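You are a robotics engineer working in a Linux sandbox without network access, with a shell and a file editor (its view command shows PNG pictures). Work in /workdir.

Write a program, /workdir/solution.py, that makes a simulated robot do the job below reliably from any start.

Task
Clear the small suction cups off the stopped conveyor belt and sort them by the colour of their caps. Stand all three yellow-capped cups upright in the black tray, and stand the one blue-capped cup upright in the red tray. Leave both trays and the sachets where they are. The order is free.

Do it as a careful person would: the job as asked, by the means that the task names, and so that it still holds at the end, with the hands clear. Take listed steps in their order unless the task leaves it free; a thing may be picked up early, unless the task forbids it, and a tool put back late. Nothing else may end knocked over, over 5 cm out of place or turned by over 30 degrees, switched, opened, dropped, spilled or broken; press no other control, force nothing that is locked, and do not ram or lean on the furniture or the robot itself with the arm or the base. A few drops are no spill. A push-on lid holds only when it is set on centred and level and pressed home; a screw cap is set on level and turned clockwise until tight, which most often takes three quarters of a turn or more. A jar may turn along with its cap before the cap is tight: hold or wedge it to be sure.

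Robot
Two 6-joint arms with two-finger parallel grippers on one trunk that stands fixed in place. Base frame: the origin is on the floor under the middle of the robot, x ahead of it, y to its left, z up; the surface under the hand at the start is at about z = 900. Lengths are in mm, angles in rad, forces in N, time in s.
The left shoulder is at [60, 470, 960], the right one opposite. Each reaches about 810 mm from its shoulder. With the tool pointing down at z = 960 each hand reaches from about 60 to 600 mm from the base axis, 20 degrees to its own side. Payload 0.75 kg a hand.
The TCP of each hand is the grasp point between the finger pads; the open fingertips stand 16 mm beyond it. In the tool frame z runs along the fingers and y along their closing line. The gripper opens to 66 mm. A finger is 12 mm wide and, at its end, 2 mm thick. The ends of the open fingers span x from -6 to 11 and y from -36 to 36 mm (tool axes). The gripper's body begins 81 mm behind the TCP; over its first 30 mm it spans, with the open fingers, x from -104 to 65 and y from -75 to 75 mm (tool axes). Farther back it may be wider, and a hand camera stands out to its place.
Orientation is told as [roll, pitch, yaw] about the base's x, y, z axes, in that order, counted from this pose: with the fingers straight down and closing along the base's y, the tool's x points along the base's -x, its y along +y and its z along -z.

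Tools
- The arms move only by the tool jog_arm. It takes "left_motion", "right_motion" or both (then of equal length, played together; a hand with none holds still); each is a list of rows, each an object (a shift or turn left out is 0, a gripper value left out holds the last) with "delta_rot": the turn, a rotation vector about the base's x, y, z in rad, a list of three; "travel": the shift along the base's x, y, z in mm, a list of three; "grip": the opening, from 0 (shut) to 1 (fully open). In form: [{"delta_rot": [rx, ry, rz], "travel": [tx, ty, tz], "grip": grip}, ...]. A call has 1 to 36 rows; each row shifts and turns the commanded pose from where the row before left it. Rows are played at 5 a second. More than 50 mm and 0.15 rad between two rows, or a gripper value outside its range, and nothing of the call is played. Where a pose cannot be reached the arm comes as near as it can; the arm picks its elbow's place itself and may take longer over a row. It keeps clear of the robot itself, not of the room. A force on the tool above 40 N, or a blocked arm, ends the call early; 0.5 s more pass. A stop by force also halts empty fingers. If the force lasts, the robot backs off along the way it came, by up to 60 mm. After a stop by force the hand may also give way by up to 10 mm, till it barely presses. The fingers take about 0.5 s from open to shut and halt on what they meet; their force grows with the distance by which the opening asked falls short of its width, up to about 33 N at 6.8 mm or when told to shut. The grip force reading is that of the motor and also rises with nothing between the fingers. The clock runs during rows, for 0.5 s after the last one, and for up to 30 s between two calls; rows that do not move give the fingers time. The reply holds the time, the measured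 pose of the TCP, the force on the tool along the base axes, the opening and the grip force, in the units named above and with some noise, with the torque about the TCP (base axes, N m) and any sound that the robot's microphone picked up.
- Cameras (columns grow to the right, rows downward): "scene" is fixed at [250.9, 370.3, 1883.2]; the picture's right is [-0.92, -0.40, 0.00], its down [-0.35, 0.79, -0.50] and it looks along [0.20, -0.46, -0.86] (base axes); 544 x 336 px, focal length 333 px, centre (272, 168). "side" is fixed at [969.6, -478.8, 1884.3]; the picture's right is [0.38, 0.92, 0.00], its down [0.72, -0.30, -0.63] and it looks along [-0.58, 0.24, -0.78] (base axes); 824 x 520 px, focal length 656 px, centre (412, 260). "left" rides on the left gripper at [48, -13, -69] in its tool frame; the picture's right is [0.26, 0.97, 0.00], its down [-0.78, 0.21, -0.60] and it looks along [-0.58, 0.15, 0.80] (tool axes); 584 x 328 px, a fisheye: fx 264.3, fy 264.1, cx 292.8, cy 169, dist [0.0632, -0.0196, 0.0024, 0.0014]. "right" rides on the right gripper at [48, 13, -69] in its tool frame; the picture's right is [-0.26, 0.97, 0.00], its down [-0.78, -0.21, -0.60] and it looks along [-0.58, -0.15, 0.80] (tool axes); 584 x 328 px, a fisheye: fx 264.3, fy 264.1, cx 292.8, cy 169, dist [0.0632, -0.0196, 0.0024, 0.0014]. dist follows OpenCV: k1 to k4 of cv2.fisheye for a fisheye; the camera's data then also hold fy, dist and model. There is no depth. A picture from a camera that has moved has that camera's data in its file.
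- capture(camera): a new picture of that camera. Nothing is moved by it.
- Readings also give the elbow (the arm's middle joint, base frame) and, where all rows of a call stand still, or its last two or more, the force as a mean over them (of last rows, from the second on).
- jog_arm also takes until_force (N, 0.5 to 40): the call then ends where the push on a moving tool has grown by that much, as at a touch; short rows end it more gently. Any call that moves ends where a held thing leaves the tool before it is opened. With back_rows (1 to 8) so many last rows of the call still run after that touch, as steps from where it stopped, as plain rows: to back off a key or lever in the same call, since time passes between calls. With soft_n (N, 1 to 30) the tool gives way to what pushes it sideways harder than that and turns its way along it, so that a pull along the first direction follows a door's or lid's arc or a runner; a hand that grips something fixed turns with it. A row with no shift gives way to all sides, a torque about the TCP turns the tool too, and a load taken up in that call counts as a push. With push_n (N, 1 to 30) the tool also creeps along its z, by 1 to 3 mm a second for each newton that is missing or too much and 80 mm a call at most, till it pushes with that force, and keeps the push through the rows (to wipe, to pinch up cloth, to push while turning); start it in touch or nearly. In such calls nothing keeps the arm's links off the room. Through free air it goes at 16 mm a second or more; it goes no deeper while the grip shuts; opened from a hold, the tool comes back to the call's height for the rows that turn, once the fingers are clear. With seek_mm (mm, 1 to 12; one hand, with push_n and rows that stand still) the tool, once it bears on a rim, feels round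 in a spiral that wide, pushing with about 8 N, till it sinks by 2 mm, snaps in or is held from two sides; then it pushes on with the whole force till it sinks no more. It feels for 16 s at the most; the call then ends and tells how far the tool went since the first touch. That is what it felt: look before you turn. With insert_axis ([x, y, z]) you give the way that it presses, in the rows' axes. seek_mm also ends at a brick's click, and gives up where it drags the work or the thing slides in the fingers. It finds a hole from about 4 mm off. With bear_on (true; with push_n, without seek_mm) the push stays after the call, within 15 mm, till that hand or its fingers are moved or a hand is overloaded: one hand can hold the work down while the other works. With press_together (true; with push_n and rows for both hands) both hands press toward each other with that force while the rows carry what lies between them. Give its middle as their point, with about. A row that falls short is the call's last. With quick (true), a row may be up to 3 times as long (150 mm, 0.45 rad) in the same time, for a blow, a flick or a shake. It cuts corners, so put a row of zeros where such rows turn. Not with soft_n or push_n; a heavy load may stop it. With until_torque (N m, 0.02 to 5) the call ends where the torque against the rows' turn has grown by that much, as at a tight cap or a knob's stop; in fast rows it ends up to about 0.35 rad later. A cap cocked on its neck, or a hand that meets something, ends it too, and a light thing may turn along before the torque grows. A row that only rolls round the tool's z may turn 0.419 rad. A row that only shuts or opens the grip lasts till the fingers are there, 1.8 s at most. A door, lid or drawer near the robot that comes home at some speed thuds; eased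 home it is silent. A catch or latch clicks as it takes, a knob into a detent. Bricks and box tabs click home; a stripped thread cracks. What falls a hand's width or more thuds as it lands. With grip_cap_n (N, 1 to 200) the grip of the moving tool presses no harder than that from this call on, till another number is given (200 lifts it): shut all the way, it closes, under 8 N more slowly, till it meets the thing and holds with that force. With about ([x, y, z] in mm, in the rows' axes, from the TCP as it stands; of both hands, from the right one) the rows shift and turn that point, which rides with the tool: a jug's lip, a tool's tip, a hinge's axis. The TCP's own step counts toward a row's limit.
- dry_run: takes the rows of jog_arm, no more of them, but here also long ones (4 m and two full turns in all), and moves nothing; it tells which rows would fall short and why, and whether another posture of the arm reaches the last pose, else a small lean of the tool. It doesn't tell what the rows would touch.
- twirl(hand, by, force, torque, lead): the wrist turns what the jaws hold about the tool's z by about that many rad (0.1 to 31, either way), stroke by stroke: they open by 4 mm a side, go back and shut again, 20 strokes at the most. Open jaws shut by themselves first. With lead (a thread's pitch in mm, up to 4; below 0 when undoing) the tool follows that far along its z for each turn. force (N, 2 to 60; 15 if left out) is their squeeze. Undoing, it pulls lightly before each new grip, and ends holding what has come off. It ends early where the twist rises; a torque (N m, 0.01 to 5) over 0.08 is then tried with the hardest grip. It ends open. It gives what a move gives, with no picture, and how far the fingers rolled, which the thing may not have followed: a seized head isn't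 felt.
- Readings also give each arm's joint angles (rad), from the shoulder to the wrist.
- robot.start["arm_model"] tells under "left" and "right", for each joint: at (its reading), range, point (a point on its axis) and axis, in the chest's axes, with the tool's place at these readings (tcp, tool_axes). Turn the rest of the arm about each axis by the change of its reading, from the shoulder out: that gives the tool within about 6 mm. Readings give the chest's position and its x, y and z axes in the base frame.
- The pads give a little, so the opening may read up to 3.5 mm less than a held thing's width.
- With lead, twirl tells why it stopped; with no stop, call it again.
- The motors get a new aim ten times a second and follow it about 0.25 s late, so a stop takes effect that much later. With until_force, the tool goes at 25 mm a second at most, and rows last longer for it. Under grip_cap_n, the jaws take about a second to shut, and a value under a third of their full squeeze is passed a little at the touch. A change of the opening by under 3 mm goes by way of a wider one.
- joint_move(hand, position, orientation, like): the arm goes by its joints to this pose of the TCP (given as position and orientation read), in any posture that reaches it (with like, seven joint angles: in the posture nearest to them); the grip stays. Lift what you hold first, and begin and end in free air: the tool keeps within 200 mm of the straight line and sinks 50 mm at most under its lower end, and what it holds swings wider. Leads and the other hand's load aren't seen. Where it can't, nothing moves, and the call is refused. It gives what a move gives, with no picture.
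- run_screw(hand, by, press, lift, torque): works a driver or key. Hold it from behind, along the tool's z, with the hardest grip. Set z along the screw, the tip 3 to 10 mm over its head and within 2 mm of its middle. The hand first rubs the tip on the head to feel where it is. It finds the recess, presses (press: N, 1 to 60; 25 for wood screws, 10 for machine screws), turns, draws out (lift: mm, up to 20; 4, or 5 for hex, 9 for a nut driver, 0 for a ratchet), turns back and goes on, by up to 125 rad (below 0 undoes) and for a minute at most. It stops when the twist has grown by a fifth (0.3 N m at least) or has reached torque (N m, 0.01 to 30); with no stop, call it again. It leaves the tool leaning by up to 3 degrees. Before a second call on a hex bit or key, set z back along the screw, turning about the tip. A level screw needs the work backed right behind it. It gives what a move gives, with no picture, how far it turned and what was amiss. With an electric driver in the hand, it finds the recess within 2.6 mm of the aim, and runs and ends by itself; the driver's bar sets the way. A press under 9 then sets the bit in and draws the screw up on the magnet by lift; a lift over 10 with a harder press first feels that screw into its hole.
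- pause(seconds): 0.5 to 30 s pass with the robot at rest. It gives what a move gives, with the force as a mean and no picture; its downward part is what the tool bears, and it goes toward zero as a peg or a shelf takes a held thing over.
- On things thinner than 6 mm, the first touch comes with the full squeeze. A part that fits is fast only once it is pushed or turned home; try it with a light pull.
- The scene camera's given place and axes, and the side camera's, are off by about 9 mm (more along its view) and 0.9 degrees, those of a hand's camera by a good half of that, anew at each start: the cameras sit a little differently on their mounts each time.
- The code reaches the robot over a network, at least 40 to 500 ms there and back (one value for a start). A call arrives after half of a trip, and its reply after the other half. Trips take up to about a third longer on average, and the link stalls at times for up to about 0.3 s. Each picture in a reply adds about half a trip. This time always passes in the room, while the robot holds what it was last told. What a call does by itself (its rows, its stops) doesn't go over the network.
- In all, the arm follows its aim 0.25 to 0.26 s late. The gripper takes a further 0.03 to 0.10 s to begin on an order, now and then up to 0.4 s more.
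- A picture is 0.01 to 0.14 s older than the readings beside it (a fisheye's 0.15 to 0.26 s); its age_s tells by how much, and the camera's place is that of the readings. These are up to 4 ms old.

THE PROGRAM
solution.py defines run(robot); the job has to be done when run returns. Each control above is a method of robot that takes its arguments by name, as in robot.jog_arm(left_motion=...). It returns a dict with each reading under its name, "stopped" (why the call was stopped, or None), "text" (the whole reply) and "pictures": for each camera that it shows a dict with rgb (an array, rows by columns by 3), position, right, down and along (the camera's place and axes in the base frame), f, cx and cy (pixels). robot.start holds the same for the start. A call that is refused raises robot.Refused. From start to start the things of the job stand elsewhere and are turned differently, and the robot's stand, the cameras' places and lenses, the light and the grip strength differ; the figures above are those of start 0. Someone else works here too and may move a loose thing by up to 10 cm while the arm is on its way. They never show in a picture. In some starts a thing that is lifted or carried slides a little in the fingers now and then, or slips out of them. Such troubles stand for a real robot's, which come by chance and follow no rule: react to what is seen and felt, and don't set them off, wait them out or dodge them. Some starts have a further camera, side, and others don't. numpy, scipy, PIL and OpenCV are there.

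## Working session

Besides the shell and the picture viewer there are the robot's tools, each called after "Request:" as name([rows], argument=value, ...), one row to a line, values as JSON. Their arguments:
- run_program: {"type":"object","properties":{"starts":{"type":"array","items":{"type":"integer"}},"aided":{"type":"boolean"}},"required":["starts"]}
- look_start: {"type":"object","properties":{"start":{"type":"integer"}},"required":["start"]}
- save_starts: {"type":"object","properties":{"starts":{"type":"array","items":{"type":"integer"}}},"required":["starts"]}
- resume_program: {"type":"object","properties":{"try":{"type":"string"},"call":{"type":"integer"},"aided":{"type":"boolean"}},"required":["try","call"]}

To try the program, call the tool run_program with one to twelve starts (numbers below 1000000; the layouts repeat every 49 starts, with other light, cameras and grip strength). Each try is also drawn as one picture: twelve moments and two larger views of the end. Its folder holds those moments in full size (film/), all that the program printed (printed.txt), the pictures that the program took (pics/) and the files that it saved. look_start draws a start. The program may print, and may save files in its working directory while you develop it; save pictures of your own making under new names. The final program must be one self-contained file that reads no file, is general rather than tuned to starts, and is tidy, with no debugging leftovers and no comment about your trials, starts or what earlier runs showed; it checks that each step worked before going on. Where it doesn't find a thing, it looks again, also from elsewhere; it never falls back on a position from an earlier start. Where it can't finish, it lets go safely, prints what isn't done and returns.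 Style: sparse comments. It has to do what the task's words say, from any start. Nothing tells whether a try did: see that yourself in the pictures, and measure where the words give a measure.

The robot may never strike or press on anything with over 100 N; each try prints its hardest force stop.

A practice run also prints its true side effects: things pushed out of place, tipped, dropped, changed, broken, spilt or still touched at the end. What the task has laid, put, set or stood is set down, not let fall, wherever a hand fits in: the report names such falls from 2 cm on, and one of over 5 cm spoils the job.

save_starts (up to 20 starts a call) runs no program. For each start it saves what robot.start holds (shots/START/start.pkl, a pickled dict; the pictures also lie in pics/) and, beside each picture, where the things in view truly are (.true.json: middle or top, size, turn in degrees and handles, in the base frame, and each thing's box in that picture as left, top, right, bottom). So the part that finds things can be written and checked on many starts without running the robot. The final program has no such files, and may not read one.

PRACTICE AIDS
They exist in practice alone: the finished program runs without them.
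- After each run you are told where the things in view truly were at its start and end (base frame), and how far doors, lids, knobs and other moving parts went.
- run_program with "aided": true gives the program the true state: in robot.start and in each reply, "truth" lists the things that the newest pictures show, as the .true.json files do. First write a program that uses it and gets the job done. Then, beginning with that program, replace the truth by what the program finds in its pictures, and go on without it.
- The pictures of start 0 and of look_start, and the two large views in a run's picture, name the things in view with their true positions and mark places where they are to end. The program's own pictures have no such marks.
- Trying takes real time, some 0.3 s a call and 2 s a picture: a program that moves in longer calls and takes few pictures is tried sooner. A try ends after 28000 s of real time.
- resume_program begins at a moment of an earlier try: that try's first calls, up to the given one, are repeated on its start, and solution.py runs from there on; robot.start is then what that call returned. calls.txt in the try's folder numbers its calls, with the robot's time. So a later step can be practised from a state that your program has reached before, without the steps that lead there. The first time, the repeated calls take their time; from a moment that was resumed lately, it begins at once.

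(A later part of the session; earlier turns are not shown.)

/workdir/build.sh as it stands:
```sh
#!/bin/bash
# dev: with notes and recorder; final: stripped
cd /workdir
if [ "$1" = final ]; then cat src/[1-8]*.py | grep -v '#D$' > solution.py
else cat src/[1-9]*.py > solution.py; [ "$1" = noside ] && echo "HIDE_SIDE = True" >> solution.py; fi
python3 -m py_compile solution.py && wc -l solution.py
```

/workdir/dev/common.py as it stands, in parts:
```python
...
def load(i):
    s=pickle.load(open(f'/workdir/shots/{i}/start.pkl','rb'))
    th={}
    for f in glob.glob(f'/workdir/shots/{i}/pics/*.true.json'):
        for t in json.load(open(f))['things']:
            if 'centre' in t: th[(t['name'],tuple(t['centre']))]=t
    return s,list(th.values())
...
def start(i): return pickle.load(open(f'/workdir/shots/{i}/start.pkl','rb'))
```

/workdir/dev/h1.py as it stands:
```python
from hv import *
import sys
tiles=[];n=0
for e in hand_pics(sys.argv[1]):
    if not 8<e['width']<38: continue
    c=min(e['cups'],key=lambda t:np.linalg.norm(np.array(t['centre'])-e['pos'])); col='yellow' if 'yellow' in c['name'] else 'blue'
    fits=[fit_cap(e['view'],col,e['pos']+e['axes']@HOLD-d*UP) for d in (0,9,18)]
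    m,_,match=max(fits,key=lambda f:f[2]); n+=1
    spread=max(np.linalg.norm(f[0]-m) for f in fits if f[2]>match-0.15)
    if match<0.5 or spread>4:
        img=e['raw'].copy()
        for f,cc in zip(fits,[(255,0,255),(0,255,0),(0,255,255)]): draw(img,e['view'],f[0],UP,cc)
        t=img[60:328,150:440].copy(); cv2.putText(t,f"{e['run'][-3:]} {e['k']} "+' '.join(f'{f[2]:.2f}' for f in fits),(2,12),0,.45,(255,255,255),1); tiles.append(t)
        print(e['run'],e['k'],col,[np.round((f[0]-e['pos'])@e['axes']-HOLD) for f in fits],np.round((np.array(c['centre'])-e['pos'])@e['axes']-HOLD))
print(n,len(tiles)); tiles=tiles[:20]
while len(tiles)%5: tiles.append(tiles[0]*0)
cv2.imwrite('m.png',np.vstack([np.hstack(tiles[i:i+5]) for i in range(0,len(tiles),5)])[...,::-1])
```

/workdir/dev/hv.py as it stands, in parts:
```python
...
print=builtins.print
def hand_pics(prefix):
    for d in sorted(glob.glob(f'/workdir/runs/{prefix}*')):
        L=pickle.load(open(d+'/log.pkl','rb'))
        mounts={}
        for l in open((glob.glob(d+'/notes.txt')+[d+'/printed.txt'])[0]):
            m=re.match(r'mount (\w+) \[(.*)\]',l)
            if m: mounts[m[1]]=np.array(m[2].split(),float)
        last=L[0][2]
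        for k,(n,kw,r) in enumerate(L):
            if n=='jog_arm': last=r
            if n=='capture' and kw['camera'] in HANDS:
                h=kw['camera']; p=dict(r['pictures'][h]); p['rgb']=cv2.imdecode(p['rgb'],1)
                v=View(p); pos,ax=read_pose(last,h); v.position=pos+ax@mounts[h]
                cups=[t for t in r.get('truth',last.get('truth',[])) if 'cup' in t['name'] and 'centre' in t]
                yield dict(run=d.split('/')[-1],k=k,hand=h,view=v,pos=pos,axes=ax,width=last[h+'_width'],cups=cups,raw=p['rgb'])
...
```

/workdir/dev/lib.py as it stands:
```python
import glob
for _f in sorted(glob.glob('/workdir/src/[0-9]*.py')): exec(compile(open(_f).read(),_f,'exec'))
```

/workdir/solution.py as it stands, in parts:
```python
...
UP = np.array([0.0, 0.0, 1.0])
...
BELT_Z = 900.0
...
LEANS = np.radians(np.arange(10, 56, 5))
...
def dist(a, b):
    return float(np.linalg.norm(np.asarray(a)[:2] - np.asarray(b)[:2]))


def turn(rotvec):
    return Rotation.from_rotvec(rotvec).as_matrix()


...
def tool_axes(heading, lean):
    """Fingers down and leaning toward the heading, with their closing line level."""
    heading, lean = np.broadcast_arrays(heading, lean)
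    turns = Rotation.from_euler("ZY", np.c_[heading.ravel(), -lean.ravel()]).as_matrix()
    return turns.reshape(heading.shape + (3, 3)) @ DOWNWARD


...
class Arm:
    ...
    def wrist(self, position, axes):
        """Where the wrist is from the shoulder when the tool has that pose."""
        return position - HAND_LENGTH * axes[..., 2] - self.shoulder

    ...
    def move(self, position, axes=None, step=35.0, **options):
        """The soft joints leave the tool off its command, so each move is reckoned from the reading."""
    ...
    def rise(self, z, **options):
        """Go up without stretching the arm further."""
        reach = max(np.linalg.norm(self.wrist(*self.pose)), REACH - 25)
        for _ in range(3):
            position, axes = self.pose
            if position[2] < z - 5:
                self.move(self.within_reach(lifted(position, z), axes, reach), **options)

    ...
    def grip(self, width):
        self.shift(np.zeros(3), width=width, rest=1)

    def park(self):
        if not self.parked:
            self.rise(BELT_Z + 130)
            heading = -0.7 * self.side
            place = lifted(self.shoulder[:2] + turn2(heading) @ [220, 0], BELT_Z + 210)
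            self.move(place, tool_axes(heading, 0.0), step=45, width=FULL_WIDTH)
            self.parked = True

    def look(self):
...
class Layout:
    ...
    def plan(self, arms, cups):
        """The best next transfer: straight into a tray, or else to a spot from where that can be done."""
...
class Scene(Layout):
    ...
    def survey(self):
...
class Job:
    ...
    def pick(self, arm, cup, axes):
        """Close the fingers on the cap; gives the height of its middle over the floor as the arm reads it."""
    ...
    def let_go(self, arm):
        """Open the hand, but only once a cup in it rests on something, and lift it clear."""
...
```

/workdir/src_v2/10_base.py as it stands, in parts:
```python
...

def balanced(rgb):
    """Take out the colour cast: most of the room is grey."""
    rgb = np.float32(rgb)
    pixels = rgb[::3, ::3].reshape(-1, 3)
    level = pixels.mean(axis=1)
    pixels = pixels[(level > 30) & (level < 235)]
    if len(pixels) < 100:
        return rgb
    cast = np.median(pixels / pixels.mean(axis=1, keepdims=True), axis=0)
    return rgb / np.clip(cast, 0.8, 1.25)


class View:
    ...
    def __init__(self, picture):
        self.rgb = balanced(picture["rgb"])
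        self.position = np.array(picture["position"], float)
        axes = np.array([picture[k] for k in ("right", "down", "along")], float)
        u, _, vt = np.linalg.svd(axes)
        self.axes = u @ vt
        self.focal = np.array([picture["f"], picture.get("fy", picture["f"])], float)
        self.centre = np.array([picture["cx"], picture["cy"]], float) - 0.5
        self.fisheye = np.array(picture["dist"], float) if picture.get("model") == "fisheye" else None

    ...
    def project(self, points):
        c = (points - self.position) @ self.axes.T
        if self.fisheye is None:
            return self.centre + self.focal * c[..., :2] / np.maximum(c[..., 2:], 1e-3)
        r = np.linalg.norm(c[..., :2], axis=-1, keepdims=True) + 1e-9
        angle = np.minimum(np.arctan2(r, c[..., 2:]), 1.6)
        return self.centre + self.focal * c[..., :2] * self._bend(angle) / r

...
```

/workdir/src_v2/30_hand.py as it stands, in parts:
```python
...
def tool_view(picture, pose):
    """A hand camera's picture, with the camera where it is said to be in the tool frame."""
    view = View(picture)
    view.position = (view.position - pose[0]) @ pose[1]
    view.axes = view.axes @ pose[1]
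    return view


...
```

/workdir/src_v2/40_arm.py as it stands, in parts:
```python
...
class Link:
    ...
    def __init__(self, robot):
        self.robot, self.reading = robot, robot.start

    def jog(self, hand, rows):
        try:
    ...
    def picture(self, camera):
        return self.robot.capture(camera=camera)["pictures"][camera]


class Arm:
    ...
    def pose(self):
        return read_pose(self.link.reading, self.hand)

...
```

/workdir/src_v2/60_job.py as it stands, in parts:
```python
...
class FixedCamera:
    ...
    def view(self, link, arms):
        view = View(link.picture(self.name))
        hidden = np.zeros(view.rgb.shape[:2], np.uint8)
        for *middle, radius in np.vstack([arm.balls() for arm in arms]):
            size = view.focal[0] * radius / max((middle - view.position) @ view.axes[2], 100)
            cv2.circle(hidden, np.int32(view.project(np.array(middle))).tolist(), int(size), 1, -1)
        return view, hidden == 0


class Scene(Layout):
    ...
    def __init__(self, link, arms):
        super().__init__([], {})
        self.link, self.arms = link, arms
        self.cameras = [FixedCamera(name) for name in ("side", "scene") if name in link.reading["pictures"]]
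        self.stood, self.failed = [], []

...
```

View /workdir/dev/m.png

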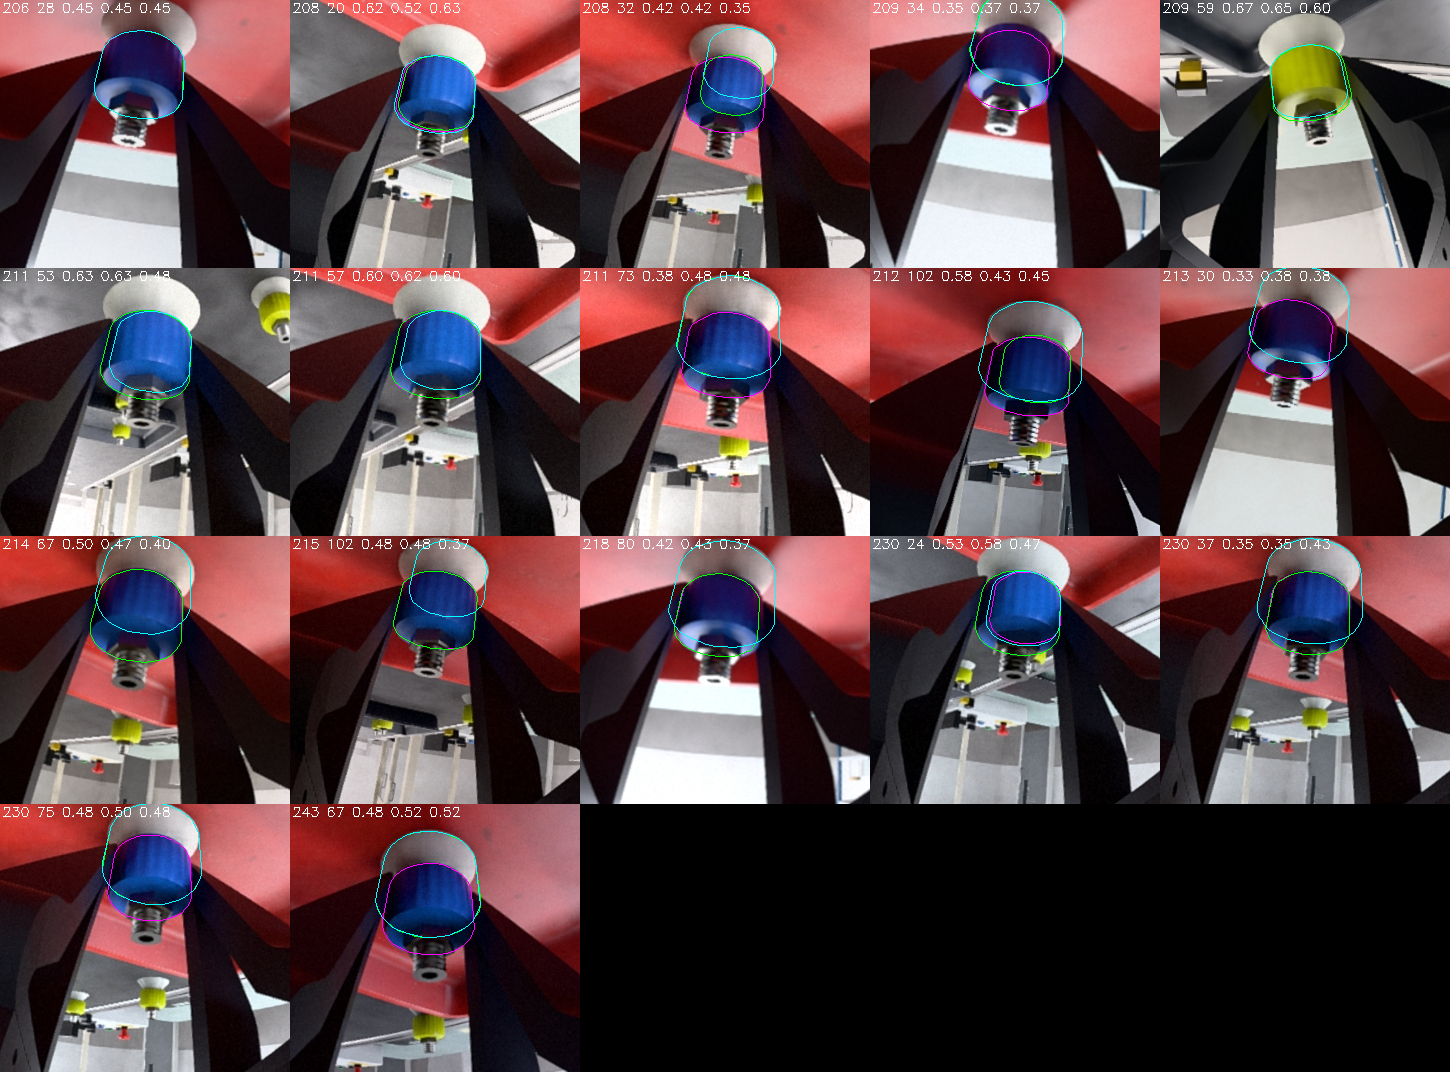

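```bash
cd /workdir/dev && cat > h2.py <<'EOF'
from hv import *
import sys
np.set_printoptions(precision=2)
def cast(rgb):
    pixels = np.float32(rgb)[::3, ::3].reshape(-1, 3); level = pixels.mean(axis=1)
    pixels = pixels[(level > 30) & (level < 235)]
    c=np.median(pixels / pixels.mean(axis=1, keepdims=True), axis=0); return c[0]/c[2]
import collections
D=collections.defaultdict(list)
for e in hand_pics(sys.argv[1]): D[e['run'],e['hand']].append(cast(e['raw']))
for (run,h),v in D.items():
    s=pickle.load(open(f'/workdir/runs/{run}/log.pkl','rb'))[0][2]
    print(run[-3:],h[0],'start %.2f'%cast(cv2.imdecode(s['pictures'][h]['rgb'],1)),'first %.2f'%v[0],np.percentile(v,[0,25,50,75,100]))
EOF
python3 -W ignore h2.py 012
```

```text
206 l start 0.92 first 0.93 [0.92 0.93 0.93 0.93 1.77]
206 r start 0.88 first 0.87 [0.85 0.87 0.87 0.87 0.88]
208 l start 1.00 first 1.00 [1.   1.   1.   1.01 1.68]
208 r start 1.00 first 1.00 [0.97 0.99 0.99 1.   1.01]
209 l start 0.92 first 0.93 [0.92 0.93 0.93 0.94 1.67]
209 r start 1.02 first 1.01 [0.99 1.01 1.01 1.02 1.02]
210 l start 1.01 first 1.01 [1.   1.   1.01 1.01 1.58]
210 r start 1.03 first 1.03 [0.99 1.02 1.03 1.03 1.04]
211 r start 0.98 first 0.98 [0.95 0.97 0.98 0.98 0.99]
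211 l start 0.99 first 1.00 [0.99 1.   1.   1.02 1.91]
212 r start 0.95 first 0.94 [0.92 0.93 0.94 0.94 0.95]
212 l start 0.88 first 0.87 [0.87 0.87 0.88 0.92 1.87]
213 l start 0.97 first 0.98 [0.97 0.98 0.98 0.99 1.7 ]
213 r start 0.96 first 0.95 [0.93 0.95 0.95 0.96 0.96]
214 r start 1.00 first 1.00 [0.97 0.99 1.   1.   1.01]
214 l start 1.02 first 1.03 [1.02 1.02 1.02 1.03 1.82]
215 r start 1.02 first 1.01 [0.98 1.01 1.01 1.02 1.02]
215 l start 1.01 first 1.01 [1.   1.   1.01 1.04 2.2 ]
218 r start 0.93 first 0.93 [0.89 0.92 0.93 0.93 0.93]
218 l start 0.92 first 0.91 [0.91 0.92 0.92 0.93 1.78]
230 l start 0.93 first 0.92 [0.92 0.93 0.93 0.96 1.66]
230 r start 1.02 first 1.00 [0.96 0.99 0.99 1.   1.01]
243 r start 0.87 first 0.87 [0.84 0.85 0.87 0.87 0.88]
243 l start 0.89 first 0.88 [0.87 0.88 0.9  0.9  1.96]
```

```bash
cd /workdir && python3 - <<'EOF'
p='src/10_base.py'; s=open(p).read()
a=s.index('def balanced('); b=s.index('        self.position = np.array(picture["position"]')
s=s[:a]+'''def colour_cast(picture):
    """The tint of a camera, from a picture in which most of the room is grey."""
    pixels = np.float32(picture["rgb"])[::3, ::3].reshape(-1, 3)
    level = pixels.mean(axis=1)
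    pixels = pixels[(level > 30) & (level < 235) & (np.ptp(pixels, axis=1) < 0.4 * level)]
    return np.median(pixels / pixels.mean(axis=1, keepdims=True), axis=0) if len(pixels) > 100 else 1.0


class View:
    """A picture with its camera; axes holds right, down and along as rows."""

    def __init__(self, picture, cast):
        self.rgb = np.float32(picture["rgb"] / cast)
'''+s[b:]
open(p,'w').write(s)
p='src/30_hand.py'; s=open(p).read()
s=s.replace('''    view = View(picture)
    view.position = (view.position - pose[0])''','''    view = View(picture, 1.0)
    view.position = (view.position - pose[0])''')
open(p,'w').write(s)
p='src/40_arm.py'; s=open(p).read()
s=s.replace('''        self.robot, self.reading = robot, robot.start
''','''        self.robot, self.reading = robot, robot.start
        self.casts = {camera: colour_cast(picture) for camera, picture in robot.start["pictures"].items()}
''')
s=s.replace('view = View(picture)\n','view = View(picture, self.link.casts[self.hand])\n')
open(p,'w').write(s)
p='src/60_job.py'; s=open(p).read()
s=s.replace('View(link.picture(self.name))','View(link.picture(self.name), link.casts[self.name])')
s=s.replace('if name in link.reading["pictures"]]','if name in link.casts]')
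open(p,'w').write(s)
p='dev/hv.py'; s=open(p).read()
s=s.replace("v=View(p);","v=View(p,colour_cast(dict(rgb=cv2.imdecode(L[0][2]['pictures'][h]['rgb'],1))));")
open(p,'w').write(s)
EOF
cd dev; python3 -W ignore h1.py 012; cat kin.py; python3 - <<'EOF'
import sys; sys.path.insert(0,'/workdir/dev')
from common import *
m=start(0)['arm_model']['left']
for k,v in m.items(): print(k,v)
EOF
```

```text
012_start206 28 blue [array([1., 0., 8.]), array([1., 0., 8.]), array([1., 0., 8.])] [ 1. -1.  4.]
012_start208 20 blue [array([-0.,  1.,  7.]), array([-1.,  1.,  9.]), array([-5.,  4., 18.])] [ 1. -1.  4.]
012_start208 32 blue [array([ 1., -0.,  5.]), array([-9.,  6., 28.]), array([-9.,  6., 28.])] [ 0. -1.  4.]
012_start209 34 blue [array([-1.,  0.,  3.]), array([-0.,  0.,  2.]), array([-12.,   5.,  39.])] [-2. -3. -3.]
012_start210 32 blue [array([-1., -1.,  4.]), array([-2., -1.,  5.]), array([-6.,  3., 19.])] [-0.  2.  1.]
012_start211 53 blue [array([ 1., -0., -0.]), array([ 1., -1., -0.]), array([-3.,  2.,  9.])] [-4. -1. -1.]
012_start211 57 blue [array([ 1., -0.,  0.]), array([ 1., -0., -0.]), array([-3.,  3., 12.])] [-2. -1. -1.]
012_start211 73 blue [array([-0., -0.,  2.]), array([-0., -0.,  2.]), array([-10.,   6.,  28.])] [-2. -1. -1.]
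012_start212 102 blue [array([-1., -0.,  3.]), array([-1., -0.,  3.]), array([-9.,  6., 19.])] [-2.  0.  0.]
012_start213 30 blue [array([-2.,  1.,  6.]), array([-2.,  1.,  6.]), array([10., -0., 15.])] [-4. -2.  0.]
012_start214 67 blue [array([ 1., -0.,  5.]), array([ 1., -0.,  5.]), array([-6.,  4., 24.])] [1. 0. 2.]
012_start215 102 blue [array([ 3., -0.,  3.]), array([ 3., -0.,  3.]), array([-3.,  3., 21.])] [ 6. -3.  8.]
012_start218 80 blue [array([-1.,  0.,  4.]), array([-1.,  0.,  4.]), array([-5.,  2., 16.])] [-2. -3.  2.]
012_start230 24 blue [array([-6.,  5., 15.]), array([ 0., -0., -1.]), array([-3.,  3.,  8.])] [-2. -0. -2.]
012_start230 37 blue [array([-0., -0.,  1.]), array([-0.,  0.,  1.]), array([-7.,  4., 19.])] [-1.  0. -2.]
186 15
import numpy as np
from scipy.spatial.transform import Rotation as Ro
R0=np.diag([-1.,1,-1])
def toolR(az,tilt):
    return Ro.from_euler('z',az).as_matrix()@Ro.from_euler('y',-tilt).as_matrix()@R0
J=[0,1,3,4,5,6]
class Kin:
    def __init__(s,m):
        s.at=np.array(m['at'])[J]; s.pt=np.array(m['point'])[J]+[0,0,960]; s.ax=np.array(m['axis'])[J]
        s.ax/=np.linalg.norm(s.ax,axis=1)[:,None]
        s.tcp=np.array(m['tcp'])+[0,0,960]; s.R=Ro.from_matrix(np.array(m['tool_axes']).T).as_matrix()
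    def fk(s,q,jac=False):
        R=np.eye(3);t=np.zeros(3);P=[];A=[]
        for p,a,d in zip(s.pt,s.ax,q-s.at):
            P.append(R@p+t);A.append(R@a)
            Q=Ro.from_rotvec(a*d).as_matrix()
            t=t+R@(p-Q@p); R=R@Q
        x=R@s.tcp+t
        if jac:
            P=np.array(P);A=np.array(A)
            return x,R@s.R,np.vstack([np.cross(A,x-P).T,A.T])
        return x,R@s.R
    def ik(s,p,R,q):
        q=q.copy()
        for _ in range(50):
            x,Q,Jm=s.fk(q,True)
            e=np.r_[p-x,Ro.from_matrix(R@Q.T).as_rotvec()]
            d=np.linalg.solve(Jm,e); q+=d*min(1,0.2/np.abs(d).max())
            if np.abs(d).max()<1e-6:break
        return q
at [1.05331, 0.30072, 0.0, 1.05331, 0.00035, 1.79926, 1.05016]
range [[-3.05433, 3.05433], [-1.81514, 1.22173], [0.0, 0.0], [0.03491, 3.10669], [-3.05433, 3.05433], [-1.8326, 2.19911], [-3.05433, 3.05433]]
point [[60.0, 470.0, -48.1], [60.0, 470.0, 0.0], [60.0, 470.0, 0.0], [132.1, 343.3, 268.9], [228.7, 173.6, 311.9], [277.0, 88.7, 333.4], [276.4, 89.7, 228.7]]
axis [[0.0, 0.0, -1.0], [0.8691, 0.4947, 0.0], [0.0, 0.0, 0.0], [0.8691, 0.4947, 0.0], [-0.4831, 0.8488, -0.215], [0.8691, 0.4946, -0.0003], [0.0061, -0.01, 0.9999]]
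slides [False, False, False, False, False, False, False]
tcp [275.9, 90.7, 133.7]
tool_axes [[-1.0, 0.0024, 0.0053], [0.0024, 0.9999, 0.01], [-0.0053, 0.01, -0.9999]]
```

```bash
cd /workdir && cat > dev/knock.py <<'EOF'


def _topple(job, rng, count):
    for _ in range(count):
        job.scene.survey()
        todo = [c for c in job.scene.cups if not any(dist(c.xy, d) < 70 for d in _DONE)] 
        t = job.scene.plan(job.arms, todo)
        if t is None:
            return
        arm = t.arm
        try:
            job.pick(arm, t.cup, tool_axes(np.arctan2(t.axes[1, 2], t.axes[0, 2]), max(LEANS[t.lean], 0.7)) if t.score > 12 else t.axes)
            arm.rise(BELT_Z + 85, step=15)
            _DONE.append(t.cup.xy.copy())
            p, axes = arm.pose
            heading = np.arctan2(axes[1, 2], axes[0, 2])
            axes = tool_axes(heading, 0.85)
            arm.move(p, axes)
            arm.move(p - 12 * UP, axes @ turn([0, 0, rng.choice([-1, 1]) * rng.uniform(1.4, 2.0)]))
            arm.grip(50)
            arm.rise(BELT_Z + 130)
            arm.move(arm.position, axes)
        except Interrupted as e:
            print("knock", e)
            job.scene.failed.append(t.cup)
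            job.let_go(arm)
    job.scene.failed = []


_DONE = []
EOF
cat > dev/exp_lying.py <<'EOF'


def _run(robot):
    job = Job(robot)
    rng = np.random.default_rng(int(robot.start["left_position"][0] * 10 + robot.start["right_position"][0] * 100))
    _topple(job, rng, 3)
    job.scene.survey()
    truth = [t for t in job.link.reading["truth"] if "cup" in t["name"]]
    for t in truth:
        if t.get("tilt", 0) > 45:
            c = np.array(t["centre"])
            for arm in job.arms:
                radial = np.arctan2(*(c[:2] - arm.shoulder[:2])[::-1])
                for th, lean in ((0, 0.45), (0.7, 0.7), (-0.8, 0.3), (2.2, -0.5), (-2.2, -0.5)):
                    axes = tool_axes(radial + th, lean)
                    if np.linalg.norm(arm.wrist(c - 70 * axes[:, 2], axes)) > 600:
                        continue
                    try:
                        if abs(th) > 2:
                            arm.park()
                        for away in (135, 75):
                            arm.move(c - away * axes[:, 2] + (10 * UP if away < 100 else 0), axes, rest=1, width=66 if away > 100 else 50)
                            arm.look()
                        arm.rise(BELT_Z + 130)
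                        if abs(th) > 2:
                            arm.park()
                    except Interrupted as e:
                        print("look", e)
                arm.park()
EOF
./build.sh dev && cat dev/knock.py dev/exp_lying.py >> solution.py && python3 -m py_compile solution.py
```

```text
1084 solution.py
```

Request:
run_program(starts=[245,246,247,248], aided=true)

```text
start 245: the program ran to its end; ended at 162 s after 118 calls; force stops 0; side effects: cup tipped; blue cup tipped; cup was dropped, not set down; blue cup was dropped, not set down; yellow-capped suction cup was let fall 7 cm into its place; blue-capped suction cup was let fall 7 cm into its place; picture: runs/013_start245/film.png
truly, at the start (base frame, mm): yellow-capped suction cup middle [554.0, -57.0, 921.0], turned 154.0 degrees; black parts tray top [526.0, -218.0, 904.0], turned 105.0 degrees; yellow-capped suction cup middle [521.0, 4.0, 921.0], turned 109.0 degrees; yellow-capped suction cup middle [598.0, 129.0, 921.0], turned 47.0 degrees; blue-capped suction cup middle [466.0, 130.0, 921.0], turned 35.0 degrees; red hold tray top [500.0, 260.0, 904.0], turned 90.0 degrees; black parts tray middle [526.0, -218.0, 914.0], turned 105.0 degrees; red hold tray middle [500.0, 260.0, 914.0], turned 90.0 degrees; weed killer sachet middle [420.0, 370.0, 903.0], turned -172.0 degrees
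truly, at the end (base frame, mm): yellow-capped suction cup middle [554.0, -57.0, 921.0], turned 154.0 degrees; black parts tray top [526.0, -218.0, 904.0], turned 105.0 degrees; yellow-capped suction cup middle [557.0, 12.0, 915.0], turned -136.0 degrees; yellow-capped suction cup middle [598.0, 129.0, 921.0], turned 47.0 degrees; blue-capped suction cup middle [430.0, 63.0, 915.0], turned 101.0 degrees; red hold tray top [500.0, 260.0, 904.0], turned 90.0 degrees; weed killer sachet middle [420.0, 370.0, 903.0], turned -172.0 degrees; red hold tray middle [500.0, 260.0, 914.0], turned 90.0 degrees; black parts tray middle [526.0, -218.0, 914.0], turned 105.0 degrees; weed killer sachet middle [435.0, 570.0, 903.0], turned 166.0 degrees
knock the blue cup is not where it was

start 246: the program ran to its end; ended at 88 s after 54 calls; force stops 0; side effects: cup was dropped, not set down; yellow-capped suction cup was let fall 6 cm into its place; blue-capped suction cup was let fall 4 cm into its place; picture: runs/013_start246/film.png
truly, at the start (base frame, mm): yellow-capped suction cup middle [533.0, -10.0, 921.0], turned -16.0 degrees; black parts tray top [519.0, -170.0, 904.0], turned 106.0 degrees; yellow-capped suction cup middle [469.0, 75.0, 921.0], turned -152.0 degrees; yellow-capped suction cup middle [606.0, 96.0, 921.0], turned -80.0 degrees; blue-capped suction cup middle [495.0, 141.0, 921.0], turned -110.0 degrees; red hold tray top [608.0, 348.0, 905.0], turned -160.0 degrees; black parts tray middle [519.0, -170.0, 914.0], turned 106.0 degrees; weed killer sachet middle [420.0, 420.0, 903.0], turned -172.0 degrees; red hold tray middle [608.0, 348.0, 915.0], turned -160.0 degrees
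truly, at the end (base frame, mm): yellow-capped suction cup middle [599.0, -15.0, 921.0], turned -20.0 degrees; black parts tray top [519.0, -170.0, 904.0], turned 106.0 degrees; yellow-capped suction cup middle [466.0, 54.0, 921.0], turned -54.0 degrees; yellow-capped suction cup middle [606.0, 96.0, 921.0], turned -80.0 degrees; blue-capped suction cup middle [511.0, 146.0, 921.0], turned 154.0 degrees; red hold tray top [608.0, 348.0, 905.0], turned -160.0 degrees; weed killer sachet middle [420.0, 420.0, 903.0], turned -172.0 degrees; black parts tray middle [519.0, -170.0, 914.0], turned 106.0 degrees; weed killer sachet middle [435.0, 620.0, 903.0], turned 166.0 degrees; red hold tray middle [608.0, 348.0, 915.0], turned -160.0 degrees
knock the yellow cup has moved

start 247: the program ran to its end; ended at 138 s after 95 calls; force stops 0; side effects: blue cup tipped; cup was dropped, not set down; cup was dropped, not set down; blue cup was dropped, not set down; yellow-capped suction cup was let fall 5 cm into its place; yellow-capped suction cup was let fall 5 cm into its place; picture: runs/013_start247/film.png
truly, at the start (base frame, mm): yellow-capped suction cup middle [581.0, 25.0, 921.0], turned -42.0 degrees; black parts tray top [480.0, -115.0, 904.0], turned 85.0 degrees; yellow-capped suction cup middle [483.0, 57.0, 921.0], turned -60.0 degrees; yellow-capped suction cup middle [628.0, 82.0, 921.0], turned 178.0 degrees; blue-capped suction cup middle [520.0, 190.0, 921.0], turned -38.0 degrees; red hold tray top [500.0, 310.0, 904.0], turned 90.0 degrees; black parts tray middle [480.0, -115.0, 914.0], turned 85.0 degrees; red hold tray middle [500.0, 310.0, 914.0], turned 90.0 degrees; weed killer sachet middle [420.0, 420.0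, 903.0], turned -172.0 degrees
truly, at the end (base frame, mm): yellow-capped suction cup middle [560.0, 31.0, 921.0], turned 38.0 degrees; black parts tray top [480.0, -115.0, 904.0], turned 85.0 degrees; yellow-capped suction cup middle [465.0, 69.0, 921.0], turned 145.0 degrees; yellow-capped suction cup middle [628.0, 82.0, 921.0], turned 178.0 degrees; blue-capped suction cup middle [535.0, 151.0, 915.0], turned 162.0 degrees; red hold tray top [500.0, 310.0, 904.0], turned 90.0 degrees; weed killer sachet middle [420.0, 420.0, 903.0], turned -172.0 degrees; red hold tray middle [500.0, 310.0, 914.0], turned 90.0 degrees; black parts tray middle [480.0, -115.0, 914.0], turned 85.0 degrees; weed killer sachet middle [435.0, 620.0, 903.0], turned 166.0 degrees
truly, parts that move: check scale tare button slides from 0 (shut) to 2 (open) mm: -0 at the start, -0 to -0 on the way, -0 at the end

start 248: the program ran to its end; ended at 90 s after 65 calls; force stops 0; side effects: cup was dropped, not set down; blue cup was dropped, not set down; yellow-capped suction cup was let fall 4 cm into its place; yellow-capped suction cup was let fall 6 cm into its place; blue-capped suction cup was let fall 6 cm into its place; picture: runs/013_start248/film.png
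truly, at the start (base frame, mm): yellow-capped suction cup middle [545.0, -17.0, 921.0], turned 24.0 degrees; black parts tray top [534.0, -180.0, 904.0], turned 103.0 degrees; yellow-capped suction cup middle [473.0, 53.0, 921.0], turned -107.0 degrees; yellow-capped suction cup middle [660.0, 136.0, 921.0], turned 112.0 degrees; blue-capped suction cup middle [470.0, 140.0, 921.0], turned 85.0 degrees; red hold tray top [500.0, 260.0, 904.0], turned 90.0 degrees; red hold tray middle [500.0, 260.0, 914.0], turned 90.0 degrees; black parts tray middle [534.0, -180.0, 914.0], turned 103.0 degrees; weed killer sachet middle [420.0, 370.0, 903.0], turned -172.0 degrees
truly, at the end (base frame, mm): yellow-capped suction cup middle [545.0, -53.0, 921.0], turned 115.0 degrees; black parts tray top [534.0, -180.0, 904.0], turned 103.0 degrees; yellow-capped suction cup middle [458.0, 68.0, 921.0], turned 108.0 degrees; yellow-capped suction cup middle [660.0, 136.0, 921.0], turned 112.0 degrees; blue-capped suction cup middle [488.0, 139.0, 921.0], turned -18.0 degrees; red hold tray top [500.0, 260.0, 904.0], turned 90.0 degrees; weed killer sachet middle [420.0, 370.0, 903.0], turned -172.0 degrees; red hold tray middle [500.0, 260.0, 914.0], turned 90.0 degrees; weed killer sachet middle [435.0, 570.0, 903.0], turned 166.0 degrees; black parts tray middle [534.0, -180.0, 914.0], turned 103.0 degrees
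```

```bash
cd /workdir && cat > dev/h3.py <<'EOF'
from hv import *
import sys
tiles=[]
for e in hand_pics('013'):
    if e['width']<45: continue
    for t in e['cups']:
        c=np.array(t['centre'])
        if t.get('tilt',0)>45 and np.linalg.norm(c-e['pos'])<160:
            px=e['view'].project(c); r=int(264*42/np.linalg.norm(c-e['view'].position))
            img=cv2.copyMakeBorder(e['raw'],200,200,200,200,0); x,y=np.int32(px)+200
            tl=cv2.resize(img[y-r:y+r,x-r:x+r],(180,180),interpolation=cv2.INTER_CUBIC)
            cv2.putText(tl,f"{e['run'][-3:]} {e['k']} {t['tilt']} {t['yaw']:.0f}",(2,12),0,.4,(255,0,255),1); tiles.append(tl)
print(len(tiles)); tiles=tiles[:48]
while len(tiles)%8: tiles.append(tiles[0]*0)
cv2.imwrite('m.png',np.vstack([np.hstack(tiles[i:i+8]) for i in range(0,len(tiles),8)])[...,::-1])
EOF
cd dev; python3 -W ignore h3.py; grep -h '^survey' ../runs/013_start245/notes.txt ../runs/013_start247/notes.txt | cut -c1-170
```

```text
survey 3.9 [('yellow', ([525.5,  -2. ]), False), ('yellow', ([558.2, -62.7]), False), ('yellow', ([603. , 122.3]), False), ('blue', ([471.3, 123.2]), False)] [('black', (
survey 36.6 [('yellow', ([555.5, -57.1]), False), ('yellow', ([600.2, 127.9]), False), ('yellow', ([560.2,  11.1]), False), ('blue', ([468.5, 128.7]), False)] [('black', 
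survey 65.4 [('yellow', ([592.6, 128.6]), False), ('yellow', ([547.9, -56.4]), False), ('yellow', ([552.6,  11.9]), False), ('blue', ([426.8,  64.7]), False)] [('black', 
survey 73.4 [('yellow', ([592.6, 128.6]), False), ('yellow', ([547.9, -56.4]), False), ('yellow', ([552.6,  11.8]), False), ('blue', ([426.8,  64.7]), False)] [('black', 
survey 3.9 [('yellow', ([578.4,  23.6]), False), ('yellow', ([479.3,  57.1]), False), ('yellow', ([626.5,  82.1]), False), ('blue', ([517.5, 192.4]), False)] [('black', (
survey 35.8 [('yellow', ([576.4,  28.8]), False), ('yellow', ([459.,  75.]), False), ('yellow', ([624.5,  87.3]), False), ('blue', ([515.5, 197.6]), False)] [('black', ([
survey 64.6 [('yellow', ([580.5,  20.3]), False), ('yellow', ([463. ,  66.5]), False), ('yellow', ([628.6,  78.9]), False), ('blue', ([535.5, 147.1]), False)] [('black', 
survey 92.5 [('yellow', ([557.4,  29.1]), False), ('yellow', ([461.1,  68.8]), False), ('yellow', ([626.7,  81.2]), False), ('blue', ([533.5, 149.4]), False)] [('black', Traceback (most recent call last):
  File "/workdir/dev/h3.py", line 11, in <module>
    tl=cv2.resize(img[y-r:y+r,x-r:x+r],(180,180),interpolation=cv2.INTER_CUBIC)
cv2.error: OpenCV(4.12.0) /io/opencv/modules/imgproc/src/resize.cpp:4208: error: (-215:Assertion failed) !ssize.empty() in function 'resize'
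```

View /workdir/dev/m.png

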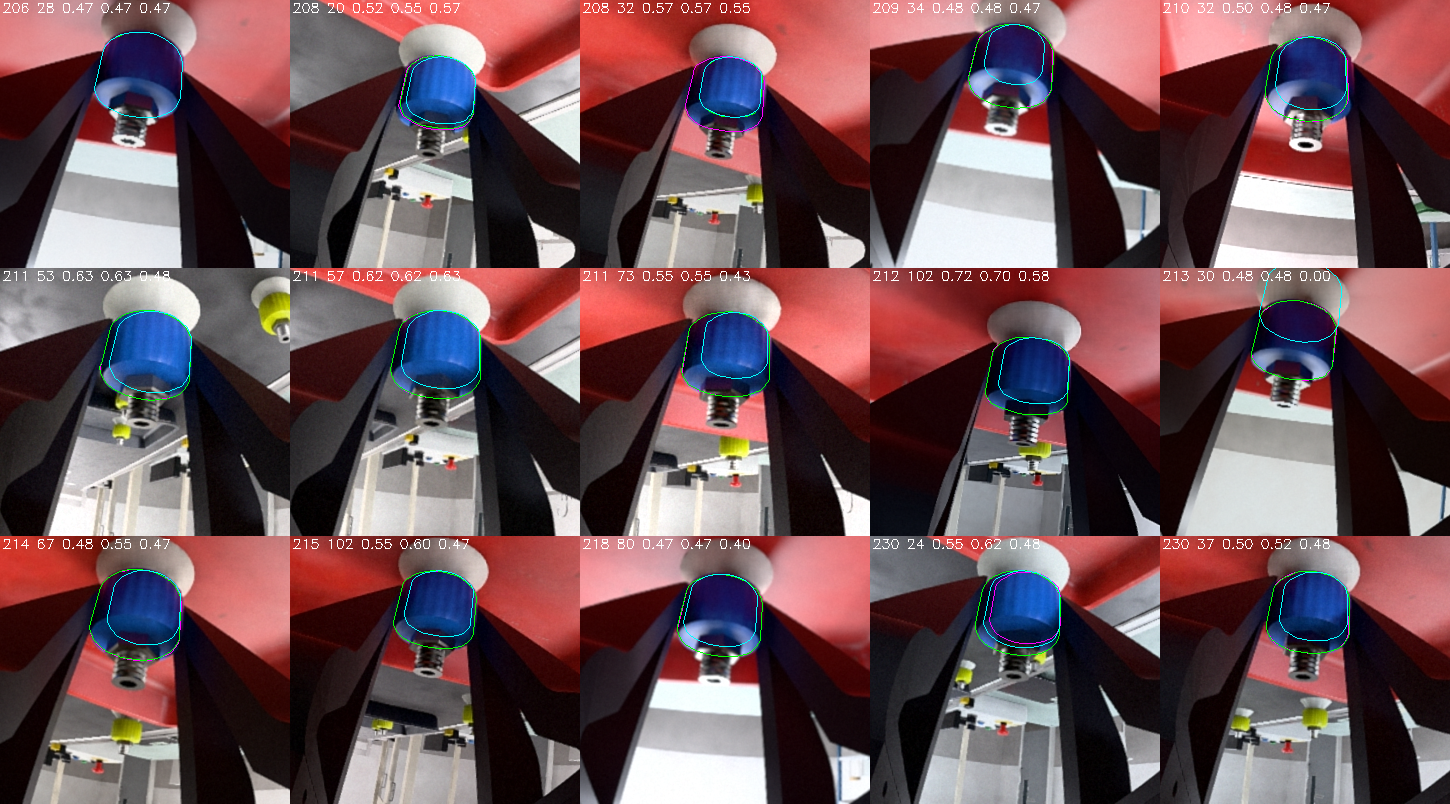

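```bash
cd /workdir/dev; sed -i 's/            img=cv2.copyMakeBorder/            if not (0<px[0]<584 and 0<px[1]<328): continue\n            img=cv2.copyMakeBorder/; s/r=int(264\*42/r=int(264*48/' h3.py; python3 -W ignore h3.py
```

```text
33
```

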